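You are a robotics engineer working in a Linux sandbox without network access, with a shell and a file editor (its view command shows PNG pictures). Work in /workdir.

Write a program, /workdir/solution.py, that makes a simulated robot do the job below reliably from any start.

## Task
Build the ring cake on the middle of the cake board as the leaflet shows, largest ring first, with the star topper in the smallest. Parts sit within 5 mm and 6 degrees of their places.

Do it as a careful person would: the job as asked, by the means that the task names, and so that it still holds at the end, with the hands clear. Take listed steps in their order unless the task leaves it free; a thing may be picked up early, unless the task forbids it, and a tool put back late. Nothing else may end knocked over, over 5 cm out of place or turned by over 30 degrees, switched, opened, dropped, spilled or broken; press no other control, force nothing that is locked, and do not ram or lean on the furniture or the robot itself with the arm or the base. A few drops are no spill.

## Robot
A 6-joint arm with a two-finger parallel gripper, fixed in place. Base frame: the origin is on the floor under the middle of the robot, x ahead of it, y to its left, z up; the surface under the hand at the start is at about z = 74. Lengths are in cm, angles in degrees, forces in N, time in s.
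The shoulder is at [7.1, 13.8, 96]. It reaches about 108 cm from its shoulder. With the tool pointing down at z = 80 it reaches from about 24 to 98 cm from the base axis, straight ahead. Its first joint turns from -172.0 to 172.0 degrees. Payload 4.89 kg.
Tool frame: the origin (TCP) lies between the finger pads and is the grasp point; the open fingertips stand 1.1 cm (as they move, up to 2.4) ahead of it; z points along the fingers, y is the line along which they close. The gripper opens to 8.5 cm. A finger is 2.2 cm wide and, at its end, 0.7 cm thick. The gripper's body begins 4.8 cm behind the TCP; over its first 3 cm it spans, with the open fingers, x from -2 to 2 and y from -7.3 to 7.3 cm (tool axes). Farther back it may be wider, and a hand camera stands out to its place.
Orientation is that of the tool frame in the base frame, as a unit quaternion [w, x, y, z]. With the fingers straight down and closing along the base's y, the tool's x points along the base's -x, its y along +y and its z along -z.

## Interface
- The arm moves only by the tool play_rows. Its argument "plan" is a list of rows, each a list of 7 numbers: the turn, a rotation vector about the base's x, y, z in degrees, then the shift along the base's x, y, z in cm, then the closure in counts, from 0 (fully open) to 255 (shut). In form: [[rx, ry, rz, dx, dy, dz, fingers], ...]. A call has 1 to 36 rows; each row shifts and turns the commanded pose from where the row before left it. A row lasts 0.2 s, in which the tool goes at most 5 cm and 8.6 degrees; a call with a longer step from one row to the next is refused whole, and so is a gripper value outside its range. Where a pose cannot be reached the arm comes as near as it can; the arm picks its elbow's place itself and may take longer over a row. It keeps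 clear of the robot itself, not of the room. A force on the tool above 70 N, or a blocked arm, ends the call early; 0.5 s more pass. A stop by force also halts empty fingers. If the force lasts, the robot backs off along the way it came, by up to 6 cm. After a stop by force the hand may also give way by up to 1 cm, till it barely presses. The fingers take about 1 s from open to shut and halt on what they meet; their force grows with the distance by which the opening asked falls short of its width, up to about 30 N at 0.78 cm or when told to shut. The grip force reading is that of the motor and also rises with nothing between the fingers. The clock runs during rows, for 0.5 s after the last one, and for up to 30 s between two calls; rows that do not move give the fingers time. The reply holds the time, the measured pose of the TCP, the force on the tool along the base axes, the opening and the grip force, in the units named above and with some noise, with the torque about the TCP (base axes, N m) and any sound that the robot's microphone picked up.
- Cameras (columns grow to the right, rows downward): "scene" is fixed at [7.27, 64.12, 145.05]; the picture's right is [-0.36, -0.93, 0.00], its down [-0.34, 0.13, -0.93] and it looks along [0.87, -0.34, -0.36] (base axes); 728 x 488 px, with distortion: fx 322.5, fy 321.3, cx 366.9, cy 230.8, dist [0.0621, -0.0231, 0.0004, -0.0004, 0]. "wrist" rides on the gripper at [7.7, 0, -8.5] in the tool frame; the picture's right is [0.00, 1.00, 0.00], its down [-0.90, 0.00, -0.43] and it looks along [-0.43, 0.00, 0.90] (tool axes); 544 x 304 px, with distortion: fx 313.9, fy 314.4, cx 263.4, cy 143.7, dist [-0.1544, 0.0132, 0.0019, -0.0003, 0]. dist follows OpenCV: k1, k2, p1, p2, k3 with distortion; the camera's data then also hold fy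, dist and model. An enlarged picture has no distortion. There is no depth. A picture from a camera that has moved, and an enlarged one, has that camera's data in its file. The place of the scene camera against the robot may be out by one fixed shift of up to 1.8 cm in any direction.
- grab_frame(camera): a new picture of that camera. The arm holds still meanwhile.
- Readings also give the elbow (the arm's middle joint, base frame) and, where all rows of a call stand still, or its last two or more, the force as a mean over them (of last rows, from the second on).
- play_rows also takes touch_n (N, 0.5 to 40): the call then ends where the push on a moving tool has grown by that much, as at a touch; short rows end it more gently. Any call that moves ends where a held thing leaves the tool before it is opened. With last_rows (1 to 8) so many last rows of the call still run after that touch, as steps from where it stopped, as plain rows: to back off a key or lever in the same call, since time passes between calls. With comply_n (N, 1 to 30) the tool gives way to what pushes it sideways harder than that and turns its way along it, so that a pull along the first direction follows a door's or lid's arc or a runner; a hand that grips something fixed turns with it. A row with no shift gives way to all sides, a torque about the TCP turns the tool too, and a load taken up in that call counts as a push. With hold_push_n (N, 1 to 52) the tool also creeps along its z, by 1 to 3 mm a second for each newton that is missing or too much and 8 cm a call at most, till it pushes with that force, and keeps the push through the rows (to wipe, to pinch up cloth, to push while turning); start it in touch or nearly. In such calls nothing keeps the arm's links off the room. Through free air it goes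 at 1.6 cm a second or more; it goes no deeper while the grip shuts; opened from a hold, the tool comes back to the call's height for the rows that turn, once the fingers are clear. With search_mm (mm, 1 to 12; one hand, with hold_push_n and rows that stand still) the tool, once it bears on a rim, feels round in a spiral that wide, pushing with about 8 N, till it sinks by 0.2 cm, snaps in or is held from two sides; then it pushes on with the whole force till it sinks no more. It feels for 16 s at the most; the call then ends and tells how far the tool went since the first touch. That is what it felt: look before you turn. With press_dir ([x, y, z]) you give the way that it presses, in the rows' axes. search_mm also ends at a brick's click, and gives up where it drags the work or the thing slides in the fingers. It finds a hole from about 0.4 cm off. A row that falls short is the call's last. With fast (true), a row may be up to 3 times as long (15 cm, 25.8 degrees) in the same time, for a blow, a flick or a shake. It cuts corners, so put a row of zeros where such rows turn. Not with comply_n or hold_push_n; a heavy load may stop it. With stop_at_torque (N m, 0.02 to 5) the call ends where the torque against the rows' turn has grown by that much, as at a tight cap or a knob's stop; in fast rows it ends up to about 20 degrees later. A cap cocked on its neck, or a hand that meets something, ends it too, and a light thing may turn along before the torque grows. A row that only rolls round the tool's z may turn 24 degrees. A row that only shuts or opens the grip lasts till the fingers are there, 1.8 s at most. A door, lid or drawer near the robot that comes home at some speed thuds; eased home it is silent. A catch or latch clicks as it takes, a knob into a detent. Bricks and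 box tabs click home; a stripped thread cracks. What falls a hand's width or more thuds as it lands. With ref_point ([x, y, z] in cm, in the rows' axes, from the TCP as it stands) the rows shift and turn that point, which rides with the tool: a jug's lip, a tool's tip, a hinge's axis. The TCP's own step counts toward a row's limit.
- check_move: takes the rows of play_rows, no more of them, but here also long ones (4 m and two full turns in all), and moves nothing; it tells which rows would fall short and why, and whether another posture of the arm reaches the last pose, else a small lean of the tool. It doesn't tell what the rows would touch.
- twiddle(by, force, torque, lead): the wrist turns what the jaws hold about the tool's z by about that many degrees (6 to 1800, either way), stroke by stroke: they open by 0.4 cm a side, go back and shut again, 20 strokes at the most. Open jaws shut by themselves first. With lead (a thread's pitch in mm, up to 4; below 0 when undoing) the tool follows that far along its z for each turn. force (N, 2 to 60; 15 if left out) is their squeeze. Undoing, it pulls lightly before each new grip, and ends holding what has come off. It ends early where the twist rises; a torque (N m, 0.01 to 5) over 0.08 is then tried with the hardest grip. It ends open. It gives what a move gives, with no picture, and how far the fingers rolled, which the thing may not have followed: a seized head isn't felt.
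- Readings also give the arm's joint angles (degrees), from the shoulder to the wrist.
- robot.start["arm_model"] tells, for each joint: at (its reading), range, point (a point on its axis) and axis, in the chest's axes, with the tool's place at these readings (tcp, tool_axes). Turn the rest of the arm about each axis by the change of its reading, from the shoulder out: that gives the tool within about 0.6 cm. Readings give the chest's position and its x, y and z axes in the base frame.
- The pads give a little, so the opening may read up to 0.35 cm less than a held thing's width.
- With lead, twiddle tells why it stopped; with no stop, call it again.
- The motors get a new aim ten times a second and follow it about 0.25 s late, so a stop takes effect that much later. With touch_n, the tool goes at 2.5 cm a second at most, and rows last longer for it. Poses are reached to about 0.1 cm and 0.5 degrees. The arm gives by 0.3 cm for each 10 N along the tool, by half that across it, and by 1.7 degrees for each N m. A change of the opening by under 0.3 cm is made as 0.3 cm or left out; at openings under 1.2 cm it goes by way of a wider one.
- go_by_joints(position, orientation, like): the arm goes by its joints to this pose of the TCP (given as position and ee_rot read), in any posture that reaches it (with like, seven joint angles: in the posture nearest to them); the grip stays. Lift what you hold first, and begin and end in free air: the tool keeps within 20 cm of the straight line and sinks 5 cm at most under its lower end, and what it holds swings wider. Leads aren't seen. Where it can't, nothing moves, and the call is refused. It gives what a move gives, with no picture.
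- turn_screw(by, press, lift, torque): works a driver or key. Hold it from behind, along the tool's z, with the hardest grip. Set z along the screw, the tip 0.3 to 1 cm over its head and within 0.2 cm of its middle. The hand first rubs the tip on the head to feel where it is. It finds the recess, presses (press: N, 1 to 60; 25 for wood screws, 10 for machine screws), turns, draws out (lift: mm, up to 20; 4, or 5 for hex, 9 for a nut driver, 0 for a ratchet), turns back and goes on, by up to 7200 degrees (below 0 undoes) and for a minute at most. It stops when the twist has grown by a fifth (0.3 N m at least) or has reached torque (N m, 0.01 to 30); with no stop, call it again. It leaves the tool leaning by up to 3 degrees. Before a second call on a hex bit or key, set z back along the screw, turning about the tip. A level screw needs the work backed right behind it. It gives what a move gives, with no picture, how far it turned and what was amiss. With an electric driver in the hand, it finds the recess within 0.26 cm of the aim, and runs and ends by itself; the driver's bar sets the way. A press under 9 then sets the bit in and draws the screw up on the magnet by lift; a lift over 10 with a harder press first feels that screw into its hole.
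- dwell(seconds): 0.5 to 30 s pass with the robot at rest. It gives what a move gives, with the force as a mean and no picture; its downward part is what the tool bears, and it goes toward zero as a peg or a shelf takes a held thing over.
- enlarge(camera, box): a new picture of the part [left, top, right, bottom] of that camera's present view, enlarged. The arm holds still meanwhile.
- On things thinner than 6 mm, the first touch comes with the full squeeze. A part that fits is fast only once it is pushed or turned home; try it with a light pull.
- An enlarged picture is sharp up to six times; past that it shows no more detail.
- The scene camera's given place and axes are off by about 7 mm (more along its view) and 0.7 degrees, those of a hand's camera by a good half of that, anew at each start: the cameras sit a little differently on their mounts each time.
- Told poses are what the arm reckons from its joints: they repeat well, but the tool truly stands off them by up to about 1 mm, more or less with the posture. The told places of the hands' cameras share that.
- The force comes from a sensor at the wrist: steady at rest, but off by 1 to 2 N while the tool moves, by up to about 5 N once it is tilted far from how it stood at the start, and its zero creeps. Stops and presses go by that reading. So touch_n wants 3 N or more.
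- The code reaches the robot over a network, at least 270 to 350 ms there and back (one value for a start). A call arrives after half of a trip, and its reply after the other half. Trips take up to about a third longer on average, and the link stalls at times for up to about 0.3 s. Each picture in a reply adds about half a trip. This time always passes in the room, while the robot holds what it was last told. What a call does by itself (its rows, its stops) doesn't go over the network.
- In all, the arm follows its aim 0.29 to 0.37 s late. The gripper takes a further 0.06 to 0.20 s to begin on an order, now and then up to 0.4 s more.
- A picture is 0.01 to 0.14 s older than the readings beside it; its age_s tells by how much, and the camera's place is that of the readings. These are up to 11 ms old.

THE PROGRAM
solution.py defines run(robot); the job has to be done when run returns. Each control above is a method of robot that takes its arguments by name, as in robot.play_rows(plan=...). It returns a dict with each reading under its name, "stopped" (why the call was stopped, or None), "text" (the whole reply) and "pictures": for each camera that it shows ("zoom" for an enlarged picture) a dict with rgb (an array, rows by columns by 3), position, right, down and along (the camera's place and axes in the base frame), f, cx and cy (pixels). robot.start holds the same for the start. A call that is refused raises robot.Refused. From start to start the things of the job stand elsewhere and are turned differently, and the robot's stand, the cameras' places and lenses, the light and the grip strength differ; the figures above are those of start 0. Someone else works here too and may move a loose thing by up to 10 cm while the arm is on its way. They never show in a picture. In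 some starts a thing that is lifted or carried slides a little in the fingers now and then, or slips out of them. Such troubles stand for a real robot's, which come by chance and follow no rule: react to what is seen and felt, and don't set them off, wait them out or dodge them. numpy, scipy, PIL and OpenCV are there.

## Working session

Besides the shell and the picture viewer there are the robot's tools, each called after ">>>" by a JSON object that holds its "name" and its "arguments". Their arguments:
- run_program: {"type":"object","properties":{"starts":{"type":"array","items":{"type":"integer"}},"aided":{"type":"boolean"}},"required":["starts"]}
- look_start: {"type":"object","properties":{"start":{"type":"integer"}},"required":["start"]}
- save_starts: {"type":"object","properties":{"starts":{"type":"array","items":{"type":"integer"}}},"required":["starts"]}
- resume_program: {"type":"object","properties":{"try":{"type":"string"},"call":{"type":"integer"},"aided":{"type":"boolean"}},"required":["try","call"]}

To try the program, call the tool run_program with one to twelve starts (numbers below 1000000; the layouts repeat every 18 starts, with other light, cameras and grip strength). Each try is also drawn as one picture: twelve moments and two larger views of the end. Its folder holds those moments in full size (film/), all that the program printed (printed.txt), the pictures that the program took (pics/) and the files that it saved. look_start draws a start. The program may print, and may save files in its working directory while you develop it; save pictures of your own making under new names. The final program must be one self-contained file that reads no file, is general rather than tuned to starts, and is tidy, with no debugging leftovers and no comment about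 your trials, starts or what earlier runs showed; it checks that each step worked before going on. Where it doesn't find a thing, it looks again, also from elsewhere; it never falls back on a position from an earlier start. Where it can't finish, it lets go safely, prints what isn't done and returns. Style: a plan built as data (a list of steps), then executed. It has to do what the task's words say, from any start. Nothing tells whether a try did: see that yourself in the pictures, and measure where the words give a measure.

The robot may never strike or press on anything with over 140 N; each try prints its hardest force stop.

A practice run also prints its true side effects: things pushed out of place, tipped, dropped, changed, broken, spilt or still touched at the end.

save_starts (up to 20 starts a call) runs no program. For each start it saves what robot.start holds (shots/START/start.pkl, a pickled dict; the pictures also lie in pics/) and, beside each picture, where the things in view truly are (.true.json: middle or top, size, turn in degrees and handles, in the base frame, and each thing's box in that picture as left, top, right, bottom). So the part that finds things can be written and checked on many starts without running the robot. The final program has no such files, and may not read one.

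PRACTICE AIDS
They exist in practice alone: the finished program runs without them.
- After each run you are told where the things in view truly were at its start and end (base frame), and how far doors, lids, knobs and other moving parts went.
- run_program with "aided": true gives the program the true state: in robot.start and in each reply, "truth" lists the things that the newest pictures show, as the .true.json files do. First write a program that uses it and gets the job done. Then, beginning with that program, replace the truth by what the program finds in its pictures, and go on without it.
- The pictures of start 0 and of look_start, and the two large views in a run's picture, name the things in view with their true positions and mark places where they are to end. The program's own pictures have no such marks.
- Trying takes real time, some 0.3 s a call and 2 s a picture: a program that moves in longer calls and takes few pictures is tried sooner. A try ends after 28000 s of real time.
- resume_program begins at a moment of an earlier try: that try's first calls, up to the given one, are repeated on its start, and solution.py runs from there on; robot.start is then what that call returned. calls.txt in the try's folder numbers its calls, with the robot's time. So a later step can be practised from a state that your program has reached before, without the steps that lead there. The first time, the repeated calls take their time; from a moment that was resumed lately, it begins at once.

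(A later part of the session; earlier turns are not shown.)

```bash
cd /workdir && cat src/b_vision.py
```

```text
# ---------------------------------------------------------------- pictures

def disc(radius):
    return cv2.getStructuringElement(cv2.MORPH_ELLIPSE, (2 * int(radius + 0.5) + 1,) * 2)


def sample(image, pixels, order=1):
    return map_coordinates(np.asarray(image, np.float32), [pixels[..., 1], pixels[..., 0]], order=order)


class View:
    """A picture with its camera; colours are log ratios against the board's white."""

    def __init__(self, picture, tool=None, opening=0.0, mount=np.zeros(6), white=(1.0, 1.0, 0.91)):
        self.told_axes = np.array([picture[name] for name in ("right", "down", "along")], float).T
        self.told_origin = np.array(picture["position"], float)
        self.matrix = np.array([[picture["f"], 0, picture["cx"]], [0, picture.get("fy", picture["f"]), picture["cy"]], [0, 0, 1.0]])
        self.dist = np.array(picture.get("dist", np.zeros(5)), float)
        self.colour = cv2.GaussianBlur(np.asarray(picture["rgb"], np.float32), (0, 0), 0.7) + 4
        self.tool = tool or Pose()
        self.set_mount(mount)
        self.set_white(white)
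        self.clear = np.ones(self.colour.shape[:2], np.uint8)
        if tool:
            for box in finger_boxes(opening):
                corners = self.pixels(tool.apply(list(itertools.product(*box))))
                cv2.fillConvexPoly(self.clear, cv2.convexHull(corners.astype(np.int32)), 0)
            self.clear = cv2.erode(self.clear, disc(self.matrix[0, 0] / 90))

    def set_mount(self, mount):
        """Corrects the camera's told place by a shift and a turn in the tool's axes."""
        self.origin = self.told_origin + self.tool.turn.apply(mount[:3])
        self.axes = Rotation.from_rotvec(self.tool.turn.apply(mount[3:6]), degrees=True).as_matrix() @ self.told_axes

    def set_white(self, white):
        red, self.light, blue = np.moveaxis(np.log(self.colour / np.float32(white)), 2, 0)
        self.warm, self.yellow = red - self.light, self.light - blue

    def dough(self, near):
        """Positive on almond dough, with the lines of icing closed over."""
        score = np.minimum(1.5 * (self.warm - 0.06), self.yellow - 0.3)
        return cv2.morphologyEx(score, cv2.MORPH_CLOSE, disc(0.14 * self.scale(near) + 0.5))

    def table(self):
        return np.minimum(-0.11 - self.warm, 0.35 - abs(self.yellow - 0.1))

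    def gold(self):
        return np.minimum(0.5 * (self.yellow - 0.6), 0.3 * self.yellow - self.warm + 0.03)

    def chocolate(self):
        return np.minimum.reduce([0.42 - abs(self.warm - 0.33), 0.6 - self.yellow, 0.5 * (-0.95 - self.light)])

    def pixels(self, points):
        local = (points - self.origin) @ self.axes
        x, y = np.moveaxis(local[..., :2] / np.maximum(local[..., 2:], 0.1), -1, 0)
        k1, k2, p1, p2, k3 = self.dist
        r = np.minimum(x * x + y * y, 2.2)
        gain = 1 + r * (k1 + r * (k2 + r * k3))
        u = x * gain + 2 * p1 * x * y + p2 * (r + 2 * x * x)
        v = y * gain + p1 * (r + 2 * y * y) + 2 * p2 * x * y
        return np.stack([u, v], -1) * np.diag(self.matrix)[:2] + self.matrix[:2, 2]

    def rays(self, pixels):
        """Unit rays through the pixels, in the camera's axes."""
        if not len(pixels):
            return np.zeros((0, 3))
        stop = (cv2.TERM_CRITERIA_COUNT, 20, 0)
        flat = cv2.undistortPointsIter(np.asarray(pixels, float).reshape(-1, 1, 2), self.matrix, self.dist, None, None, stop)[:, 0]
        return unit(np.c_[flat, np.ones(len(flat))])

    def scale(self, point):
        """Pixels to the cm at that point."""
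        return self.matrix[0, 0] / max((point - self.origin) @ self.axes[:, 2], 5.0)

    def outline(self, score):
        """Subpixel points where score falls through zero, with their outward normals."""
        height, width = score.shape
        found = []
        for dy, dx in ((0, 1), (1, 0)):
            a, b = score[:height - dy, :width - dx], score[dy:, dx:]
            v, u = np.nonzero((a > 0) != (b > 0))
            part = a[v, u] / (a[v, u] - b[v, u])
            found.append(np.c_[u + part * dx, v + part * dy])
        points = np.vstack(found)
        points = points[((points > 3) & (points < (width - 4, height - 4))).all(1) & (sample(self.clear, points, 0) > 0)]
        slopes = np.gradient(cv2.GaussianBlur(np.tanh(score * 8), (0, 0), 1.2))[::-1]
        return points, -unit(np.stack([sample(slope, points) for slope in slopes], 1) + 1e-9)

    def covered(self, clouds, margin):
        """The pixels that these things take up."""
        mask = np.zeros_like(self.clear)
        for cloud in clouds:
            pixels = np.round(self.pixels(cloud)).astype(int)
            u, v = pixels[((pixels >= 0) & (pixels < mask.shape[::-1])).all(1)].T
            marks = np.zeros_like(mask)
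            marks[v, u] = 1
            mask |= cv2.dilate(marks, disc(margin * self.scale(cloud.mean(0))))
        return mask > 0


class Chart:
    """A square of the table top, cut into cells."""

    def __init__(self, middle, half, pitch=0.25):
        steps = np.arange(-half, half, pitch)
        self.xy = np.stack(np.meshgrid(steps, steps, indexing="ij"), -1) + middle[:2]
        self.pitch = pitch

    def cells(self, points):
        index = np.round((points[..., :2] - self.xy[0, 0]) / self.pitch).astype(int)
        return tuple(np.moveaxis(np.clip(index, 0, len(self.xy) - 1), -1, 0))

    def mosaic(self, views, images, z):
        """The mean of the images over each cell at height z, and the number of views that show it."""
        points = np.dstack([self.xy, np.full(self.xy.shape[:2], z)])
        total = count = 0
        for view, image in zip(views, images):
            pixels = view.pixels(points)
            seen = sample(view.clear, pixels, 0)
            total, count = total + seen * sample(image, pixels), count + seen
        return total / np.maximum(count, 1), count

    def band(self, image, inner, outer):
        """The mean of the image between two radii round each cell."""
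        steps = np.arange(-np.ceil(outer / self.pitch), np.ceil(outer / self.pitch) + 1) * self.pitch
        radii = np.hypot(steps, steps[:, None])
        kernel = ((radii >= inner) & (radii <= outer)).astype(np.float32)
        return cv2.filter2D(image.astype(np.float32), -1, kernel / kernel.sum(), borderType=cv2.BORDER_CONSTANT)

    def peak(self, score, z):
        cell = np.unravel_index(score.argmax(), score.shape)
        return np.r_[self.xy[cell], z], score[cell]


def softened(gaps, scale):
    return np.sign(gaps) * scale * np.sqrt(np.log1p((gaps / scale) ** 2))


# ---------------------------------------------------------------- finding the board

def spot_board(views, chart, z, taken=0.0):
    """Finds a white disc on green, leaving out the middle that the cake has taken; None if there is none."""
    light, count = chart.mosaic(views, [np.log(view.colour[..., 2]) for view in views], z)
    warm = np.clip(chart.mosaic(views, [view.warm for view in views], z)[0], -0.4, 0.1)
    seen, top, around = count > 0, (taken, 7.7), (9.0, 10.5)

    def mean(image, radii):
        return chart.band(image * seen, *radii) / np.maximum(chart.band(seen, *radii), 0.01)

    spread = np.sqrt(abs(mean(light ** 2, top) - mean(light, top) ** 2))
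    score = np.minimum(mean(light, top) - mean(light, around), 8 * (mean(warm, top) - mean(warm, around))) - 1.5 * spread
    middle, best = chart.peak(score * (chart.band(seen, *top) > 0.4) * (chart.band(seen, *around) > 0.3), z)
    return middle if best > 0.2 else None


def board_edge(view, middle, gate):
    """Rays along the edge where the board's white top meets its red rim."""
    pitch = 0.02
    radii = BOARD_RADIUS + np.arange(-gate - 0.6, gate + 0.6, pitch)
    spokes = view.pixels(middle + circle(120)[:, None] * radii[:, None])
    span = int(np.clip(3.2 / view.scale(middle) / pitch, 8, len(radii) - 4))
    profiles = (sample(image, spokes) for image in (view.colour[..., 1], view.warm, view.yellow, view.clear))
    found = []
    for pixels, green, warm, yellow, clear in zip(spokes, *profiles):
        white = (abs(warm) < 0.1) & (abs(yellow) < 0.15) & (clear > 0.99)
        rim = (yellow < 0.25) & (clear > 0.99)
        drop = (green[:-span] - green[span:]) / (green[:-span] + 6) * white[:-span] * rim[span:]
        start = drop.argmax()
        if drop[start] > 0.25:
            fall = np.maximum(-np.diff(green[start:start + span + 1]), 0) ** 2
            found.append(np.average((pixels[start:start + span] + pixels[start + 1:start + span + 1]) / 2, 0, fall))
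    return view.rays(found)


def board_gaps(view, rays, middle):
    rays = rays @ view.axes.T
    hits = view.origin + rays * ((middle[2] - view.origin[2]) / rays[:, 2:])
    return np.linalg.norm(hits - middle, axis=1) - BOARD_RADIUS


def fit_board(views, guess, gate=2.0):
    """The middle of the board's top and each view's rays along its edge; the middle is None if it isn't there."""
    middle = np.array(guess, float)
    for reach in (gate, 0.6):
        edges = [board_edge(view, middle, reach) for view in views]
        if sum(map(len, edges)) < 25:
            return None, edges
        fit = least_squares(lambda xy: np.concatenate([board_gaps(view, rays, np.r_[xy, guess[2]]) for view, rays in zip(views, edges)]),
                            middle[:2], loss="cauchy", f_scale=reach / 8)
        middle[:2] = fit.x
    return middle if (abs(fit.fun) < 0.3).sum() >= 25 else None, edges


def fit_mount(views, board):
    """How the wrist camera sits on its mount, from the board's edge in several views; None if they disagree."""
    edges = [fit_board([view], board)[1][0] for view in views]

    def residuals(q):
        for view in views:
            view.set_mount(q)
        gaps = [board_gaps(view, rays, np.r_[q[6:8], board[2]]) - q[8] / view.scale(board) for view, rays in zip(views, edges)]
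        return np.concatenate(gaps + [0.03 * q[:6]])

    fit = least_squares(residuals, np.r_[np.zeros(6), board[:2], 0], loss="soft_l1", f_scale=0.03)
    agree = np.percentile(abs(fit.fun), 85) < 0.1 and sum(len(rays) > 40 for rays in edges) >= 4
    return fit.x[:6] if agree else None


# ---------------------------------------------------------------- finding the rings

STATIONS = circle(60)


def ring_gaps(origin, rays, ring, size):
    """How far each ray passes outside a ring's dough, at which of its stations, and on which side of its wall."""
    frame, radius = ring.turn.as_matrix(), RING_RADII[size]
    start, rays = (origin - ring.at) @ frame, rays @ frame
    core = radius * STATIONS - start
    square = (core ** 2).sum(1) - (rays @ core.T) ** 2
    station = square.argmin(1)
    a, b, c = (square[np.arange(len(rays)), (station + step) % len(STATIONS)] for step in (-1, 0, 1))
    angle = (station + (a - c) / (2 * (a + c - 2 * b) + 1e-12)) * 2 * np.pi / len(STATIONS)
    spoke = np.c_[np.cos(angle), np.sin(angle), 0 * angle]
    core = radius * spoke - start
    miss = rays * (rays * core).sum(1, keepdims=True) - core
    outward, upward = (miss * spoke).sum(1), miss[:, 2]
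    side = outward * rays[:, 2] > upward * (rays * spoke).sum(1)
    length = np.hypot(outward, upward) + 1e-9
    return length - (np.c_[outward, upward] @ RING_SECTION.T).max(1) / length, station, side.astype(int)


def fit_ring(views, size, others, guess, play, gate, squashed):
    """Fits a ring to the dough's outline, leaving out that of the other rings; tells what share of its outline was seen.

    A held ring is squashed a little along the line on which the fingers close.
    """
    edges = []
    for view in views:
        points, normals = view.outline(view.dough(guess.at))
        rays, outside = (view.rays(points + step * view.scale(guess.at) * normals) @ view.axes.T for step in (0, 0.1))
        keep = np.linalg.norm(np.cross(rays, guess.at - view.origin), axis=1) < RING_RADII[size] + 1.5 + gate
        for other_size, other in others.items():
            keep[keep] = abs(ring_gaps(view.origin, rays[keep], other, other_size)[0]) > 0.12
        stride = 1 + keep.sum() * len(views) // 1000
        edges.append((view, rays[keep][::stride], outside[keep][::stride]))

    def gaps(q, view, rays):
        across = view.tool.turn.apply([0, 1, 0])
        unsquash = np.eye(3) + squashed * (0.03 + q[7]) * np.outer(across, across)
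        origin = view.tool.at + unsquash @ (view.origin - view.tool.at)
        lengths, stations, sides = ring_gaps(origin, unit(rays @ unsquash), guess.nudged(q, guess.turn), size)
        return lengths - q[6], stations, sides

    def residuals(q):
        lengths = np.concatenate([gaps(q, *edge)[0] for edge in chosen])
        return np.r_[softened(lengths, reach / 3) * 137 / len(lengths) ** 0.5, q / (*play[:5], 0.1, 0.05, 0.03)]

    q = np.zeros(8)
    for reach in (gate, gate / 2, 0.25, 0.15):
        chosen = []
        for view, rays, outside in edges:
            gap = gaps(q, view, rays)[0]
            chosen.append((view, rays[(abs(gap) < reach) & (gaps(q, view, outside)[0] - gap > 0.06)]))
        if sum(len(rays) for _, rays in chosen) < 25:
            return guess, 0.0
        q = least_squares(residuals, q, x_scale=[1, 1, 1, 10, 10, 1, 1, 0.2], max_nfev=12, ftol=1e-3).x
    ring, closeness = guess.nudged(q, guess.turn), np.zeros((len(views), 2, len(STATIONS) // 2))
    for best, edge in zip(closeness, chosen):
        gap, stations, sides = gaps(q, *edge)
        np.maximum.at(best, (sides, stations // 2), np.exp(-(gap / 0.08) ** 2))
    in_view = sum(sample(view.clear, view.pixels(ring.apply(RING_RADII[size] * STATIONS)), 0).mean() for view in views)
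    return ring, closeness.mean() * len(views) / max(in_view, 0.6)


def icing_patterns(views, size, middles):
    """The pattern of icing on the side of a level ring that faces the views, for each of these places of its middle."""
    spokes = circle(int(50 * RING_RADII[size]))
    wall = np.vstack([(RING_RADII[size] + out) * spokes + up * UP for out, up in ((0.95, -0.25), (0.89, 0.23), (0.78, 0.45))])
    patterns = 1e-9
    for view in views:
        fine, coarse = (cv2.GaussianBlur(view.yellow, (0, 0), blur * view.scale(middles[0])) for blur in (0.12, 0.4))
        facing = unit(wall[:, :2]) @ unit((view.origin - middles[0])[:2]) > 0.5
        patterns = patterns + facing * sample(fine - coarse, view.pixels(middles[:, None] + wall))
    return unit(patterns)


def track_ring(views, size, middle, pattern):
    """Finds a ring by its icing, close to where it showed this pattern; None if it has left there."""
    steps = np.linspace(-0.4, 0.4, 17)
    middles = middle + list(itertools.product(steps, steps, [0]))
    likeness = icing_patterns(views, size, middles) @ pattern
    return Pose(middles[likeness.argmax()]) if likeness.max() > 0.72 else None


def spot_rings(views, chart, z, sizes):
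    """Finds the rings of these sizes that lie flat, with their middles at height z."""
    dough = chart.mosaic(views, [view.dough(np.r_[chart.xy.mean((0, 1)), z]) > 0 for view in views], z)[0]
    bare = chart.mosaic(views, [view.warm < 0.06 for view in views], z)[0]
    scores = {}
    for size in sizes:
        radius = RING_RADII[size]
        hole, around = chart.band(bare, radius - 1.8, radius - 1.2), chart.band(bare, radius + 1.3, radius + 1.8)
        scores[size] = chart.band(dough, radius - 0.6, radius + 0.7) + 0.5 * (hole + around) - 1
    found = {}
    while scores:
        size = max(scores, key=lambda size: scores[size].max())
        middle, score = chart.peak(scores.pop(size), z)
        if score > 0.5:
            found[size] = Pose(middle)
            for other in scores.values():
                other[flat_length(chart.xy - middle[:2]) < RING_RADII[size]] = 0
    return found


# ---------------------------------------------------------------- finding the topper

def spot_topper(views, chart, z):
    """Finds a gold star over a chocolate body, with the middle at height z; None if there is none."""
    body = chart.mosaic(views, [view.chocolate() > 0.12 for view in views], z + BODY_MIDDLE)[0]
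    star = chart.mosaic(views, [cv2.dilate(view.gold(), disc(2)) > 0 for view in views], z + STAR_MIDDLE)[0]
    middle, score = chart.peak(chart.band(body, 0, 1.2) * chart.band(star, 0, 0.4), z)
    return middle if score > 0.25 else None


def fit_topper(views, guess, play, axes, gate):
    """Fits the topper to the outlines of its body and its star; tells how much of them it explains."""
    directions = circle(32)[:, :2].T
    edges = []
    for view in views:
        for score, pieces in ((view.chocolate(), BODY_PIECES), (view.gold(), STAR_PIECES)):
            middle = guess.apply(pieces[0].mean(0))
            scale = view.scale(middle)
            points, normals = view.outline(cv2.morphologyEx(score, cv2.MORPH_OPEN, disc(0.05 * scale)))
            keep = np.linalg.norm(points - view.pixels(middle), axis=1) < (2.8 + gate) * scale
            if pieces is BODY_PIECES:
                keep &= sample(cv2.dilate(view.gold(), disc(0.15 * scale)), points) < 0
            keep = np.flatnonzero(keep)[::1 + keep.sum() // 300]
            edges.append((view, pieces, scale, points[keep] @ directions, normals[keep] @ directions))

    def gaps(q, view, pieces, scale, reaches, facings):
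        """How far each point lies outside the pieces, and which way the nearest side faces."""
        corners = view.pixels(guess.nudged(q, axes).apply(pieces.reshape(-1, 3)))
        beyond = (reaches[:, None] - (corners @ directions).reshape(*pieces.shape[:2], -1).max(1)) / scale
        beyond = beyond[np.arange(len(beyond)), beyond.max(2).argmin(1)]
        return beyond.max(1), beyond.argmax(1)

    def matched(q, edge, reach):
        gap, side = gaps(q, *edge)
        good = (abs(gap) < reach) & (edge[4][np.arange(len(side)), side] > (0.85 if edge[1] is BODY_PIECES else 0))
        return (*edge[:3], edge[3][good], edge[4][good])

    def residuals(q):
        lengths = np.concatenate([gaps(q, *edge)[0] for edge in chosen])
        return np.r_[softened(lengths, reach / 3) * 100 / len(lengths) ** 0.5, q / play]

    q = np.zeros(6)
    for reach in (gate, gate / 2, 0.25, 0.15):
        chosen = [matched(q, edge, reach) for edge in edges]
        if sum(len(edge[3]) for edge in chosen) < 25:
            return guess, 0.0
        q = least_squares(residuals, q, x_scale=[1, 1, 1, 10, 10, 20], max_nfev=15, ftol=1e-3).x
    chosen = [matched(q, edge, 0.12) for edge in edges]
    body = np.mean([len(set(gaps(q, *edge)[1])) / 32 for edge in chosen[::2]])
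    star = sum(len(edge[3]) for edge in chosen[1::2]) / (25 + sum(len(edge[3]) for edge in edges[1::2]))
    return guess.nudged(q, axes), np.sqrt(body * star)


# ---------------------------------------------------------------- finding a part that lies in any way

def tumbles(tilts, rolls):
    return [about("z", yaw) * about("x", tilt) * about("z", roll)
            for tilt in tilts for yaw in range(0, 360, 20 if tilt else 360) for roll in rolls]


def ring_marks(views, size, place, known):
    """Points of a ring, with images that favour dough which no known thing accounts for."""
    images = []
    for view in views:
        dough = cv2.erode(view.dough(place), disc(0.15 * view.scale(place))) > 0
        images.append(np.where(dough, ~view.covered(known, 0.2), -1.0))
    return [(RING_RADII[size] * circle(20), images)]


def topper_marks(views, place):
    """Points of the topper's body and of its star, with images of their colours."""
    body = 0.8 * circle(5) + BODY_MIDDLE * UP
    star = 1.3 * circle(5)[:, [1, 2, 0]] + STAR_MIDDLE * UP
    return [(body, [view.chocolate() > 0.08 for view in views]),
            (star, [cv2.dilate(view.gold(), disc(0.15 * view.scale(place))) > 0 for view in views])]


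def spot_tumbled(views, marks, turns, chart, ground, reach):
    """Some different poses, on the ground or within reach of it, in which the marks fall best on their images."""
    ceiling = cv2.dilate(ground, disc(reach / chart.pitch)) + reach + 1.5
    levels = np.arange(ground.min(), ceiling.max(), chart.pitch)
    cells = np.stack([np.dstack([chart.xy, np.full(ground.shape, z)]) for z in levels], 2)
    margin, spaces = int(6 / chart.pitch), []
    for points, images in marks:
        space = np.mean([sample(image * view.clear, view.pixels(cells)) for view, image in zip(views, images)], 0)
        space[levels < cv2.erode(ground, disc(1))[..., None]] = -1
        spaces.append((points, sliding_window_view(np.pad(space, margin, constant_values=-1), space.shape)))
    found, afloat = [], 100 * (levels > ceiling[..., None])
    for turn in turns:
        steps = [(space, step) for points, space in spaces for step in np.round(turn.apply(points) / chart.pitch).astype(int) + margin]
        score = sum(space[tuple(step)] for space, step in steps) - afloat
        found.append((score.max(), Pose(cells.reshape(-1, 3)[score.argmax()], turn)))
    poses = []
    for _, pose in sorted(found, key=lambda entry: -entry[0]):
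        if sum(pose.distance(other) < 2 for other in poses) < 3:
            poses.append(pose)
    return poses[:9]


# ---------------------------------------------------------------- the rest of the table

def table_front(views, chart, z, heading):
    """The direction straight across the table's front edge, near the given heading."""
    green, count = chart.mosaic(views, [view.table() > 0 for view in views], z)
    top = cv2.morphologyEx((green > 0.5).astype(np.uint8), cv2.MORPH_OPEN, disc(2))
    edge = chart.xy[(top > 0) & (cv2.dilate(((top == 0) & (count > 0)).astype(np.uint8), disc(1)) > 0)]

    def straightness(angle):
        across = edge @ about("z", angle).apply([1, 0, 0])[:2]
        return np.histogram(across, np.arange(across.min(), np.median(across), 0.5))[0].max(initial=0)

    return max(heading + np.arange(-35, 35, 0.5), key=straightness)


def clutter_heights(views, chart, z, known):
    """How high unknown things may stand on each cell: up to where some view sees bare table behind them; 0 off the table."""
    free = [(cv2.erode(view.table(), disc(1)) > 0) | view.covered(known, 0.6) for view in views]
    green = chart.mosaic(views, [view.table() > 0 for view in views], z)[0] > 0.5
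    green = cv2.morphologyEx(green.astype(np.uint8), cv2.MORPH_OPEN, disc(2 / chart.pitch))
    cells = cv2.fillConvexPoly(np.zeros_like(green), cv2.convexHull(cv2.findNonZero(green)), 1) > 0
    heights = np.float32(z * cells)
    levels = np.r_[0.5:8:0.75, 8:29:2]
    for level, above in zip(levels, levels[1:]):
        for view, mask in zip(views, free):
            points = np.c_[chart.xy[cells], np.full(cells.sum(), z + level)]
            cells[cells] = sample(mask * view.clear, view.pixels(points), 0) == 0
        heights[cells] = z + above
    return cv2.morphologyEx(heights, cv2.MORPH_OPEN, disc(0.5 / chart.pitch))
```

```bash
cd /workdir && cat src/c_arm.py
```

```text
# ---------------------------------------------------------------- the arm

class Arm:
    """Moves the tool and the fingers, and keeps the latest readings."""

    def __init__(self, robot):
        self.robot = robot
        self.shoulder = np.add(robot.start["chest position"], robot.start["arm_model"]["point"][0])
        self.asked = FULL_OPENING
        self.read(robot.start)
        camera = robot.start["pictures"]["wrist"]
        self.camera_at, self.camera_along = self.pose.inv().apply(camera["position"]), self.pose.turn.inv().apply(camera["along"])

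    def read(self, reply):
        self.pose = Pose(reply["position"], Rotation.from_quat(np.roll(reply["ee_rot"], -1)))
        self.opening, self.squeeze = reply["opening"], reply["grasp_force"]

    def slack(self, pose):
        """How much reach the arm has to spare at this pose."""
        wrist = pose.backed(24.2).at - self.shoulder
        ahead = np.sqrt(max(wrist[:2] @ wrist[:2] - 13.4 ** 2, 0)) - 10
        return 82 - np.hypot(ahead, wrist[2])

    def within_reach(self, pose):
        inward = unit((self.shoulder - pose.at) * (1, 1, 0))
        for _ in range(100):
            if self.slack(pose) > 0.7:
                break
            pose = pose.shifted(0.5 * inward)
        return pose

    def swing(self, pose):
        """How far the hand is turned from the way that the arm points."""
        return wrap(pose.yaw - bearing(pose.at - self.shoulder))

    def strain(self, pose):
        """How ill a pose suits the arm; infinite if it is out of the question."""
        swing, slack = abs(self.swing(pose)), min(self.slack(pose), self.slack(pose.backed(3.0)), self.slack(pose.shifted(3.0 * UP)))
        sideways = abs(pose.axis @ np.cross(UP, unit(pose.at - self.shoulder)))
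        if swing > 145 or slack < 0.8 or sideways > 0.8:
            return np.inf
        return (swing / 100) ** 2 + pose.tilt / 5 + max(0, 3 - slack) / 2

    def viewpoint(self, point, turn, slope, distance):
        """The pose in which the wrist camera looks down on a point at that slope, turned that far from the arm's way."""
        lean = slope - np.degrees(np.arcsin(self.camera_along[2]))
        tool = Pose(point, about("z", bearing(point - self.shoulder) + turn) * DOWN * about("y", lean))
        return tool * Pose(-self.camera_at - distance * self.camera_along)

    def between(self, start, goal, pace, turning=7.0):
        """Poses in even steps from start to goal; the hand never turns through the wrist's stop."""
        yaws = np.array([bearing(pose.at - self.shoulder) + self.swing(pose) for pose in (start, goal)])
        leans = [about("z", -yaw) * pose.turn for yaw, pose in zip(yaws, (start, goal))]
        spin, bend = yaws[1] - yaws[0], (leans[1] * leans[0].inv()).as_rotvec()
        count = int(max(start.distance(goal) / pace, (abs(spin) + np.degrees(np.linalg.norm(bend))) / turning)) + 1
        return [Pose(start.at + part * (goal.at - start.at), about("z", yaws[0] + part * spin) * Rotation.from_rotvec(part * bend) * leans[0])
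                for part in np.linspace(0, 1, count + 1)]

    def row(self, turn=(0, 0, 0), shift=(0, 0, 0)):
        return [float(value) for value in (*turn, *shift, np.clip(255 * (1 - self.asked / FULL_OPENING), 0, 255))]

    def play(self, rows, **guard):
        """Plays the rows; tells whether a touch ended them."""
        for first in range(0, len(rows), 36):
            reply = self.robot.play_rows(plan=rows[first:first + 36], **guard)
            self.read(reply)
            if reply["stopped"]:
                if guard and "as much as was asked" in reply["stopped"]:
                    return True
                raise Mishap(reply["stopped"])
        return False

    def follow(self, path, pace=3.0, **guard):
        """Goes through the poses, resting a moment at sharp corners."""
        rows, last, way = [], self.pose, np.zeros(3)
        for goal in path:
            if last.distance(goal) > 0.02:
                before, way = way, unit(goal.at - last.at)
                rows += [self.row()] * int(before.any() and before @ way < 0.7)
            steps = self.between(last, goal, pace)
            for a, b in zip(steps, steps[1:]):
                turn = (b.turn * a.turn.inv()).as_rotvec(degrees=True)
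                rows.append(self.row(turn.round(4), b.at - a.at))
            last = goal
        return self.play(rows, **guard)

    def shift(self, shift, pace=1.0):
        self.follow([self.pose.shifted(shift)], pace)

    def feel(self, shift, pace=0.12):
        """Moves slowly until something is touched; tells whether it was."""
        return self.follow([self.pose.shifted(shift)], pace, touch_n=3.0)

    def set_opening(self, opening):
        self.asked = min(opening, FULL_OPENING)
        for _ in range(2):
            reply = self.robot.play_rows(plan=[self.row()])
            self.read(reply)
            if not reply["stopped"]:
                return

    def pinch(self, width, force):
        """Creeps up on a soft thing of at most that width, and squeezes only once it is touched.

        The fingers can't move by less than a stroke, so each fine step is made as a stroke out and a longer one in.
        """
        aim = width
        while True:
            self.set_opening(aim + 0.36)
            self.set_opening(aim)
            if self.squeeze > 1.1:
                break
            aim -= 0.025 if self.squeeze > 0.4 else 0.05
            if aim < width - 0.8:
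                raise Mishap("the fingers found nothing to hold")
        for _ in range(3):
            if self.squeeze < force:
                self.set_opening(self.asked - 0.31)

    def ease_off(self):
        """Lets a squeezed thing spring back gently."""
        for _ in range(3):
            if self.holds() and self.asked > 0:
                self.set_opening(self.asked + 0.33)

    def clamp(self):
        for opening in (2.0, 1.3, 0.0):
            self.set_opening(opening)

    def holds(self):
        return self.squeeze > 0.4 and self.opening > 0.2
```

```bash
cd /workdir && cat src/d_job.py
```

```text
# ---------------------------------------------------------------- the job

TIP_GAP = 0.38  # between the fingertips and what a part rests on

# Viewpoints: cm ahead of and left of the board's middle, cm above it, and the hand's turn.
MOUNT_VIEWS = ((-5, 0, 15, 0), (0, 0, 23, 80), (0, 0, 23, -80), (-18, -16, 30, 0), (-18, 16, 30, 0))
SURVEY_VIEWS = ((-22, 26, 31, 0), (-5, 26, 31, 0), (-5, 0, 31, 0), (-5, -26, 31, 0), (-22, -26, 31, 0), (-22, 0, 31, 0))
SURVEY_SHIFTS = ((0, 0, 0, 0), (-3, 7, 2, 15), (-3, -7, 2, -15), (3, 0, 6, 0), (-8, 0, 4, 0))
SEARCH_BEARINGS = (0, -30, -60, -90, 30, 60, 90)

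# How far a fit may stray from its guess: along x, y and z, and about them.
RESTING = (1, 1, 0.03, 0.3, 0.3, 60)
FREE = (1, 1, 0.7, 10, 10, 60)
# In the hand, a part may have slid, or else is still at the depth at which it was gripped.
RING_IN_HAND = (0.5, 0.5, 0.3, 4, 4, 1), RESTING
TOPPER_IN_HAND = (1, 0.1, 1, 0.7, 3, 0.7), (1, 0.1, 0.02, 0.7, 3, 0.7)

Grip = collections.namedtuple("Grip", "tool width opening force")


def ring_grips(size):
    """Ways to hold a ring, with the tool's pose in the ring's frame: by its wall, or across it if it has no room for a finger."""
    radius, width, opening, force, most = RING_GRIPS[size]
    for yaw, side, lean in itertools.product(range(0, 360, 15), {-radius, radius}, range(-most, most + 1, 10)):
        height = TIP_GAP - RING_HEIGHT / 2 + 1.1 * abs(np.sin(np.radians(lean)))
        tips = Pose(turn=about("z", yaw)) * Pose((0, side, height), DOWN * about("y", lean))
        yield Grip(tips.backed(fingertip_reach(width - 0.3)), width, opening, force)


def topper_grips():
    """Ways to hold the topper: from above by the faces of its star, or from the side by its body."""
    for yaw, lean in itertools.product((0, 180), (0, -15, 15, -30, 30)):
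        tips = Pose((STAR_MIDDLE - 1.1) * UP, about("z", yaw) * DOWN * about("y", lean))
        yield Grip(tips.backed(fingertip_reach(STAR_THICKNESS)), STAR_THICKNESS, 5.5, None)
    radius, foot = BODY_PROFILE[0]
    for yaw, side, lean in itertools.product(range(0, 360, 15), (-1, 1), (60, 75)):
        corner = Pose(turn=about("z", yaw)) * Pose((-0.3 * side, 0, foot + 0.25), DOWN * about("y", side * lean))
        yield Grip((corner * Pose((1.1 * side, 0, 0))).backed(fingertip_reach(2 * radius)), 2 * radius + 0.25, 6.0, 8)


def turned_round(middle):
    return [Pose(middle, about("z", yaw)) for yaw in range(0, 360, 15)]


def stand_off(part):
    """How far the hand keeps back from its grip on a part while it comes and goes."""
    return 5.0 if part == TOPPER else 3.0


class Baker:
    """Keeps what is known of the table, and carries out the steps of the plan."""

    def __init__(self, robot):
        self.robot, self.arm = robot, Arm(robot)
        self.mount, self.white = np.zeros(6), (1.0, 1.0, 0.91)
        self.board = self.heading = self.chart = self.clutter = None
        self.things = {}  # poses of the parts that are not in the hand
        self.traces = {}  # where parts were before they were missed
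        self.patterns = {}  # the icing of the rings that were seen to sit in their places
        self.held = None  # the part in the hand, and its pose in the tool's frame
        self.seatings = collections.Counter()
        self.failed_grasps = []
        self.survey_shifts = itertools.cycle(SURVEY_SHIFTS)

    # ------------------------------------------------------------ what is known

    @property
    def table(self):
        return TABLE_GUESS if self.board is None else self.board[2] - BOARD_HEIGHT

    def place(self, part):
        """Where a part's middle is to end."""
        return self.board + (part * RING_HEIGHT + HALF_HEIGHTS[part] - PEG_LENGTH * (part == TOPPER)) * UP

    def seats(self, part):
        """The poses in which a part sits right; the topper follows the smallest ring, its star facing the table's front."""
        if part != TOPPER:
            return turned_round(self.place(part))
        middle = np.r_[self.things[TOPPER - 1].at[:2], self.place(TOPPER)[2]]
        return [Pose(middle, about("z", self.heading + side)) for side in (-90, 90)]

    def parking(self, part):
        """Poses on a roomy spot of the table near the hand."""
        chart = self.chart
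        bare = abs(self.ground(0) - self.table) < 0.1
        room = cv2.distanceTransform(bare.astype(np.uint8), cv2.DIST_L2, 5) * chart.pitch
        awkward = np.maximum(abs(flat_length(chart.xy - self.arm.shoulder[:2]) - 62) - 18, 0)
        score = np.minimum(room, SPANS[part] + 4.5) - awkward - 0.04 * flat_length(chart.xy - self.arm.pose.at[:2])
        return turned_round(chart.peak(score, self.table + HALF_HEIGHTS[part])[0])

    def on_cake(self, part):
        return part in self.things and flat_length(self.things[part].at - self.board) < 7.5 + SPANS[part]

    def seated(self, part):
        """Whether a part sits in its place; a ring has to sit closer to pass its first inspection."""
        thing = self.things.get(part)
        if thing is None or thing.tilt > 4 or part == TOPPER and abs(wrap(2 * (thing.yaw - self.heading - 90))) > 10:
            return False
        passed = part == TOPPER or part in self.patterns
        return np.linalg.norm(thing.at - self.place(part)) < (0.36 if passed else min(0.18 + 0.04 * self.seatings[part], 0.3))

    def blocker(self, part):
        """The topmost later part that lies on the cake or on this part; None if there is none."""
        def lies_on_it(other):
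            apart = self.things[other].at - self.things[part].at
            return apart[2] > 0.3 and flat_length(apart) < SPANS[part] + SPANS[other] - 0.5

        later = [other for other in self.things if other > part and (self.on_cake(other) or part in self.things and lies_on_it(other))]
        return max(later, key=lambda other: self.things[other].at[2], default=None)

    def clouds(self, without=None):
        return [pose.apply(CLOUDS[part]) for part, pose in self.things.items() if part != without]

    def ground(self, margin, without=None, bare=False):
        """Heights of all that stands on the table, widened by the margin; a bare table has only the board and the parts."""
        heights = np.full_like(self.clutter, self.table) if bare else self.clutter.copy()
        points = np.vstack(self.clouds(without) + [self.board + BOARD_CLOUD])
        np.maximum.at(heights, self.chart.cells(points), points[:, 2])
        return cv2.dilate(heights, disc(margin / self.chart.pitch))

    def miss(self, part):
        self.traces[part] = self.things.pop(part).at
        self.patterns.pop(part, None)

    # ------------------------------------------------------------ looking

    def look(self, near=None, half=0.0):
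        """A picture from the wrist camera, enlarged round a point if one is given."""
        picture = self.robot.grab_frame(camera="wrist")["pictures"]["wrist"]
        view = View(picture, self.arm.pose, self.arm.opening, self.mount, self.white)
        if near is None:
            return view
        size = np.array(view.clear.shape[::-1])
        span = np.minimum(half * view.scale(near), size / 2)
        middle = np.clip(view.pixels(near), span, size - span)
        picture = self.robot.enlarge(camera="wrist", box=[int(edge) for edge in (*(middle - span), *(middle + span))])["pictures"]["zoom"]
        return View(picture, self.arm.pose, self.arm.opening, self.mount, self.white)

    def tour(self, viewpoints):
        views = []
        for ahead, left, above, turn in viewpoints:
            self.travel(Pose(self.board, about("z", self.heading)) * Pose((ahead, left, above), about("z", turn) * DOWN), exact=False)
            views.append(self.look())
        return views

    def views_round(self, point, turns, slope, distance, half):
        """Enlarged pictures of a point from several sides."""
        self.arm.set_opening(FULL_OPENING)
        views = []
        for turn in sorted(turns, reverse=bool(self.arm.swing(self.arm.pose) > 0)):
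            self.travel(self.arm.viewpoint(point, turn, slope, distance), exact=False)
            views.append(self.look(point, half))
        return views

    def locate_board(self, views, reach=14):
        """Brings the board's place up to date, with what lies on it; tells whether it was seen."""
        middle = fit_board(views, self.board)[0]
        if middle is None:
            rough = spot_board(views, Chart(self.board, reach + 11), self.board[2], 6.8 if self.things else 0.0)
            middle = None if rough is None else fit_board(views, rough)[0]
        if middle is None:
            return False
        if np.linalg.norm(middle - self.board) > 0.4:
            self.things.update({part: pose.shifted(middle - self.board) for part, pose in self.things.items() if self.on_cake(part)})
        self.board = middle
        return True

    def check_board(self, view):
        """Makes sure that the board is still where it was, if the hand points down enough to see it."""
        was = self.board
        if self.arm.pose.tilt < 35 and not (self.locate_board([view]) and np.linalg.norm(self.board - was) < 0.4):
            raise Mishap("the board is not where it was")
        self.board = was

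    def fit(self, part, views, guess, play, gate=0.8):
        """A part's pose near the guess, and how well it was seen; for the held topper, play is along the tool's axes."""
        if part == TOPPER:
            return fit_topper(views, guess, play, self.arm.pose.turn if self.held else LEVEL, gate)
        others = {other: pose for other, pose in self.things.items() if other not in (part, TOPPER)}
        return fit_ring(views, part, others, guess, play, gate, squashed=bool(self.held))

    def measure(self, part, views, guesses, gate=0.8):
        """The best fit of a part, which rests level unless it is seen to lean, and how well it was seen."""
        rests = [self.table + HALF_HEIGHTS[part]] + [self.place(part)[2] - below * RING_HEIGHT for below in range(part + 1)]
        fits = []
        for guess in guesses:
            level = Pose((*guess.at[:2], min(rests, key=lambda z: abs(z - guess.at[2]))), about("z", guess.yaw))
            fits.append((*self.fit(part, views, level, RESTING, gate), 1.15))
            fits.append((*self.fit(part, views, guess, FREE, gate), 1.0))
        return max(fits, key=lambda fit: fit[1] * fit[2])[:2]

    def search(self, part, place, turn):
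        """Looks closely round a place for a part that may lie in any way."""
        place = np.r_[place[:2], (place[2] + self.table) / 2 + 1]
        views = self.views_round(place, (turn - 60, turn, turn + 60), 52, 31, 14)
        if part == TOPPER:
            marks, turns = topper_marks(views, place), tumbles((0, 25, 55, 80, 100), (0, 45, 90, 135))
        else:
            marks, turns = ring_marks(views, part, place, self.clouds()), tumbles((0, 12, 25, 40, 55, 70), (0,))
        chart = Chart(place, 16, 0.4)
        ground = self.ground(0.25, bare=True)[self.chart.cells(chart.xy)]
        guesses = spot_tumbled(views, marks, turns, chart, ground, max(SPANS[part], HALF_HEIGHTS[part]))
        pose, seen = self.measure(part, views, guesses, 1.0)
        self.dbg = pose, seen
        if seen >= 0.45:
            self.things[part] = pose

    def inspect_cake(self):
        """Measures the board and all that lies on it from two sides, from the top down."""
        parts = sorted(filter(self.on_cake, self.things), key=lambda part: -self.things[part].at[2])
        if not parts:
            return
        height = self.things[parts[0]].at[2] + HALF_HEIGHTS[parts[0]] - self.board[2]
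        front = wrap(self.heading - bearing(self.board - self.arm.shoulder))
        views = self.views_round(self.board + 0.35 * height * UP, (front - 45, front + 45), 36, 25 + 0.2 * height, 10.5)
        if not self.locate_board(views):
            raise Mishap("the cake board is not to be seen")
        covered = False
        for part in parts:
            pose = track_ring(views, part, self.things[part].at, self.patterns[part]) if part in self.patterns else None
            if pose is None:
                self.patterns.pop(part, None)
                pose, seen = (None, 0) if covered else self.measure(part, views, [self.things[part]], 1.0)
                if seen < (0.35 if part == TOPPER else 0.55):
                    self.miss(part)
                    continue
            self.things[part], covered = pose, True
            if part != TOPPER and part not in self.patterns and self.seated(part):
                self.patterns[part], = icing_patterns(views, part, pose.at[None])

    def measure_held(self):
        """Looks how the part sits in the fingers, in which it may have slid; tells whether it was seen."""
        self.check_hold()
        part, in_hand = self.held
        guess = self.arm.pose * in_hand
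        if part == TOPPER:
            view, (loose, steady) = self.look(guess.at - UP, 5.0), TOPPER_IN_HAND
            slides = [(side, 0, down) for down in (0, 1.2, 2.4) for side in (0, -1.2, 1.2)]
        else:
            view, (loose, steady), slides = self.look(), RING_IN_HAND, [(0, 0, 0)]
        starts = [guess.shifted(self.arm.pose.turn.apply(slide)) for slide in slides]
        pose, _ = max((self.fit(part, [view], start, loose, 1.0) for start in starts), key=lambda fit: fit[1] - 0.03 * fit[0].distance(guess))
        pose, seen = self.fit(part, [view], pose, loose, 0.5)
        if abs(pose.at[2] - guess.at[2]) < 0.35 and (guess.inv() * pose).tilt < 4.5:
            pose, seen = self.fit(part, [view], Pose((*pose.at[:2], guess.at[2]), guess.turn), steady, 0.5)
            if pose.distance(guess) < 0.25:
                pose = pose.shifted((guess.at - pose.at) / 2)
        if seen >= 0.45:
            self.held = part, self.arm.pose.inv() * pose
        return seen >= 0.45

    # ------------------------------------------------------------ moving about

    def travel(self, goal, exact=True):
        """Goes over all that is in the way: low with a load, and high with an empty hand.

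        A goal that is not exact is raised clear of things and drawn within reach.
        """
        arm, pace = self.arm, 2.0 if self.held else 4.0
        goal = goal if exact else arm.within_reach(goal)
        path = arm.between(arm.pose, goal, pace)
        cloud = hand_cloud(arm.opening)
        if self.held:
            cloud = np.vstack([cloud, self.held[1].apply(CLOUDS[self.held[0]][::3])])
            lowest = min(arm.pose.at[2], goal.at[2])
        else:
            lowest = max(arm.pose.at[2], goal.at[2], self.table + 12.5 * (flat_length(goal.at - arm.pose.at) > 5))
        needed = np.full(len(path), lowest)
        if self.clutter is not None:
            ground = self.ground(1.6)
            for index, pose in enumerate(path):
                points = pose.apply(cloud)
                height = pose.at[2] + (ground[self.chart.cells(points)] - points[:, 2]).max() + 1.3
                needed[max(index - 1, 0):index + 2] = np.maximum(needed[max(index - 1, 0):index + 2], height)
            goal = goal if exact else arm.within_reach(goal.shifted(max(0, height - goal.at[2]) * UP))
        heights = np.minimum(np.maximum.accumulate(needed), np.maximum.accumulate(needed[::-1])[::-1])
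        arm.follow([arm.within_reach(Pose((*pose.at[:2], z), pose.turn)) for pose, z in zip(path, heights)] + [goal], pace + 0.2)

    def crowding(self, opening, without):
        """A measure of how little room the hand has at a pose; infinite where it would touch something."""
        cloud, grounds = hand_cloud(opening), [self.ground(margin, without) for margin in (0.25, 0.5, 0.75, 1.0, 1.5)]

        def measure(tool):
            points = tool.apply(cloud)
            cells = self.chart.cells(points)
            room = sum((points[:, 2] > ground[cells] - 0.05).all() for ground in grounds)
            return -room if room else np.inf

        return measure

    def choose_grip(self, part, seats):
        """The grip that suits the arm best and has the most room, of those with which the part can also be set down."""
        thing, grips = self.things[part], list(topper_grips() if part == TOPPER else ring_grips(part))
        crowding = {opening: self.crowding(opening, part) for opening in {grip.opening for grip in grips}}

        def cost(grip):
            tool = thing * grip.tool
            failures = sum(tool.distance(other) < 2 and (tool.turn * other.turn.inv()).magnitude() < 0.5 for other in self.failed_grasps)
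            return self.arm.strain(tool) + crowding[grip.opening](tool) + 2.0 * failures

        for price, grip in sorted(((cost(grip), grip) for grip in grips), key=lambda entry: entry[0]):
            if price < np.inf and any(self.arm.strain(seat * grip.tool) + crowding[grip.opening](seat * grip.tool) < np.inf for seat in seats):
                return grip
        raise Mishap("there is no room or reach for the hand")

    def choose_seat(self, seats):
        """The seat into which the held part is most easily put."""
        crowding = self.crowding(self.arm.opening + 1.0, None)

        def cost(seat):
            tool = self.tool_for(seat)
            return self.arm.strain(tool) + min(crowding(tool), 20) + abs(wrap(tool.yaw - self.arm.pose.yaw)) / 120

        best = min(seats, key=cost)
        if cost(best) == np.inf:
            raise Mishap("the place is out of reach")
        return best

    def tool_for(self, seat, above=0.0):
        return (seat * self.held[1].inv()).shifted(above * UP)

    # ------------------------------------------------------------ handling a part

    def check_hold(self):
        if not self.arm.holds():
            raise Mishap("the part slipped out of the fingers")

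    def check_part(self, part, leeway):
        """Makes sure that a part on the table is still where it was, and refines its place."""
        if self.on_cake(part):
            return
        thing = self.things[part]
        pose, seen = self.fit(part, [self.look()], thing, RESTING)
        if seen < 0.4 or pose.distance(thing) > leeway:
            raise Mishap("the part is not where it was")
        self.things[part] = pose

    def take(self, part, seats, height):
        """Grips a part so that it can go into one of the seats, and lifts it by that height."""
        arm, grip = self.arm, self.choose_grip(part, seats)
        arm.set_opening(grip.opening)
        self.travel((self.things[part] * grip.tool).backed(stand_off(part)))
        self.check_part(part, 0.8)
        grasp = self.things[part] * grip.tool
        arm.follow([grasp.backed(stand_off(part))])
        if arm.feel(grasp.at - arm.pose.at, 0.2) and arm.pose.distance(grasp) > 0.25:
            self.failed_grasps.append(grasp)
            raise Mishap("a finger touched something on its way in")
        self.check_part(part, 0.35)
        if grip.force:
            arm.pinch(grip.width, grip.force)
        else:
            arm.clamp()
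        self.check_hold()
        in_hand = arm.pose.inv() * self.things[part]
        self.miss(part)
        in_hand.at[1] = grip.tool.inv().at[1]
        self.held = part, in_hand
        arm.shift(height * UP, 0.6)
        self.check_hold()

    def bring_near(self, part):
        """Carries the held part low to the side of the board, turned as it is to sit, and looks at it there."""
        middle = (self.arm.pose * self.held[1]).at
        beside = self.board + (10.5 + SPANS[part]) * unit((middle - self.board) * (1, 1, 0))
        self.travel(self.tool_for(Pose((*beside[:2], middle[2]), self.choose_seat(self.seats(part)).turn)), exact=False)
        if not self.measure_held():
            raise Mishap("the part is not to be seen in the fingers")

    def lower(self, seat, above):
        """Lowers the held part onto a seat without pressing, and with the fingertips clear; tells whether it got down."""
        arm, tool = self.arm, self.tool_for(seat)
        tips = tool.apply(hand_cloud(arm.opening))[:, 2].min() - (seat.at[2] - HALF_HEIGHTS[self.held[0]])
        tool = tool.shifted(max(0.03, TIP_GAP - tips) * UP)
        for _ in range(2):
            if arm.pose.distance(tool.shifted(above * UP)) > 0.07:
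                arm.follow([tool.shifted(above * UP)], 1.0)
        self.check_hold()
        for _ in range(2):
            arm.feel((tool.at[2] - arm.pose.at[2]) * UP, 0.1)
            if arm.pose.at[2] < tool.at[2] + 0.3:
                return True
        return False

    def release(self, seat):
        part, self.held = self.held[0], None
        self.things[part] = seat
        self.arm.ease_off()
        self.arm.set_opening(self.arm.opening + (2.5 if part == TOPPER else 0.8))
        self.arm.shift(-stand_off(part) * self.arm.pose.axis)

    def park(self):
        """Sets the held part down on the table."""
        seat = self.choose_seat(self.parking(self.held[0]))
        self.travel(self.tool_for(seat, 3.0))
        self.measure_held()
        self.lower(seat, 3.0)
        self.release(seat)

    def put_on_cake(self, part):
        """Moves a part into its place, from the table or from where it sits amiss."""
        above = PEG_LENGTH + 1.8 if part == TOPPER else 1.3
        nearly = np.linalg.norm(self.things[part].at - self.place(part)) < 1.2
        self.take(part, self.seats(part), above if nearly else 2.5)
        if not nearly:
            self.bring_near(part)
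        seat = self.choose_seat(self.seats(part))
        self.travel(self.tool_for(seat, above))
        self.check_board(self.look())
        if part == TOPPER and not self.measure_held():
            raise Mishap("the topper is not to be seen in the fingers")
        if not self.lower(seat, above) and part == TOPPER:
            raise Mishap("the peg does not go into the ring")
        self.release(seat)
        self.seatings[part] += 1

    def let_go(self):
        """Sets down what is still held, and lifts the open hand clear."""
        arm = self.arm
        if self.held and arm.holds():
            self.park()
        elif self.held:
            self.traces[self.held[0]], self.held = (arm.pose * self.held[1]).at, None
            arm.set_opening(arm.opening + 1.0)
        arm.shift(-2.0 * arm.pose.axis)
        self.travel(Pose((*arm.pose.at[:2], self.table + 32), arm.pose.turn), exact=False)
        arm.set_opening(FULL_OPENING)

    # ------------------------------------------------------------ the steps

    def board_sightings(self):
        """Rough places of the board: from the scene camera, then from a sweep with the wrist camera."""
        z, shoulder = TABLE_GUESS + BOARD_HEIGHT, self.arm.shoulder
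        chart = Chart(shoulder, 110, 0.5)
        yield spot_board([View(self.robot.start["pictures"]["scene"])], chart, z)
        for angle, radius in itertools.product(SEARCH_BEARINGS, (45, 68)):
            self.travel(Pose((*shoulder[:2], z), about("z", angle)) * Pose((radius, 0, 34), DOWN), exact=False)
            yield spot_board([self.look()], chart, z)
            yield spot_board([View(self.robot.grab_frame(camera="scene")["pictures"]["scene"])], chart, z)

    def find_board(self):
        for rough in self.board_sightings():
            if rough is None:
                continue
            self.board, self.heading = rough, bearing(rough - self.arm.shoulder)
            view, = self.tour([(-6, 0, 31, 0)])
            middle = spot_board([view], Chart(rough, 25), rough[2])
            if middle is not None:
                around = view.pixels(middle + 10 * circle(90))
                around = around[sample(view.clear, around, 0) > 0]
                self.white = np.median([sample(plane, around) for plane in np.moveaxis(view.colour, 2, 0)], axis=1) * WHITE_OVER_TABLE
                view.set_white(self.white)
                self.board = middle
                if self.locate_board([view]):
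                    return
        self.board = None
        raise Mishap("no cake board is to be seen")

    def calibrate(self):
        """Feels the board's height, and works out how the wrist camera sits."""
        arm, tip = self.arm, fingertip_reach(0.0)
        if not self.locate_board(self.tour([(-4, 0, 20, 0)])):
            self.find_board()
        touched = self.board
        arm.set_opening(0.0)
        self.travel(Pose(self.board + (tip + 2.5) * UP, arm.pose.turn), exact=False)
        for depth in (5.0, 1.0):
            if not arm.feel(-depth * UP, depth / 30):
                raise Mishap("the board was not felt")
            self.board = np.r_[self.board[:2], arm.pose.at[2] - tip + 0.04]
            arm.shift(0.5 * UP)
        arm.shift(3 * UP)
        arm.set_opening(FULL_OPENING)
        views = self.tour(MOUNT_VIEWS)
        mount = fit_mount(views, self.board)
        if mount is None or not self.locate_board(views) or flat_length(self.board - touched) > 4:
            raise Mishap("the board was not seen to stay in place")
        self.mount = mount

    def survey(self):
        """Finds the board, the parts and all that is in the way, from new viewpoints each time."""
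        shift = next(self.survey_shifts)
        views = self.tour(np.add(SURVEY_VIEWS, shift))
        if not self.locate_board(views, 25):
            raise Mishap("the cake board is not to be seen")
        self.chart = chart = Chart(self.board, 56)
        self.heading = table_front(views, chart, self.table, bearing(self.board - self.arm.shoulder))
        for part in [part for part in self.things if not self.seated(part)]:
            self.miss(part)
        hints = [(TOPPER, spot_topper(views, chart, self.table + HALF_HEIGHTS[TOPPER]))]
        for size, guess in spot_rings(views, chart, self.table + RING_HEIGHT / 2, set(range(TOPPER)) - set(self.things)).items():
            ring, seen = self.measure(size, views, [guess])
            if seen >= 0.7 and ring.tilt < 2:
                self.things[size] = ring
            hints.append((size, guess.at))
        self.map_clutter(views)
        self.inspect_cake()
        for part, place in sorted([*hints, *self.traces.items()], key=lambda hint: -hint[0]):
            if part not in self.things and place is not None:
                self.search(part, place, shift[3])
        self.map_clutter(views)

    def map_clutter(self, views):
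        self.clutter = clutter_heights(views, self.chart, self.table, self.clouds() + [self.board + BOARD_CLOUD])

    def build(self, last):
        """Brings the parts up to this one into their places, lowest first, setting aside what is in the way."""
        for _ in range(6 + 2 * last):
            part = next((part for part in range(last + 1) if not self.seated(part)), None)
            if part is None:
                return
            blocker = self.blocker(part)
            if blocker is not None:
                self.take(blocker, self.parking(blocker), 2.5)
                self.park()
            elif part in self.things:
                self.put_on_cake(part)
            else:
                raise Mishap("the part is not to be seen")
            self.inspect_cake()
        raise Mishap("the parts do not stay in their places")

    def withdraw(self):
        self.build(TOPPER)
        self.check_board(*self.tour([(-22, 0, 31, 0)]))

    def look_afresh(self):
        self.let_go()
        if self.clutter is not None:
            self.survey()


PLAN = [
    ("find the cake board", Baker.find_board, ()),
    ("feel the board and calibrate the camera", Baker.calibrate, ()),
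    ("find the rings and the topper", Baker.survey, ()),
    *[(f"stack ring {size + 1}", Baker.build, (size,)) for size in range(TOPPER)],
    ("set the star topper", Baker.build, (TOPPER,)),
    ("take the hand away", Baker.withdraw, ()),
]
TRIES = 8


def attempt(baker, step, arguments):
    """Tries a step, looking afresh after each mishap; tells what stopped it, or None if it is done."""
    trouble = None
    for _ in range(TRIES):
        try:
            if trouble:
                baker.look_afresh()
            step(baker, *arguments)
            return None
        except (Mishap, baker.robot.Refused) as mishap:
            trouble = mishap
    return trouble


def run(robot):
    baker = Baker(robot)
    for index, (name, step, arguments) in enumerate(PLAN):
        trouble = attempt(baker, step, arguments)
        if trouble:
            with contextlib.suppress(Mishap, robot.Refused):
                baker.let_go()
            print(f"Could not {name}: {trouble}. Not done: {'; '.join(entry[0] for entry in PLAN[index:])}.")
            return
    print("The ring cake is built.")
```

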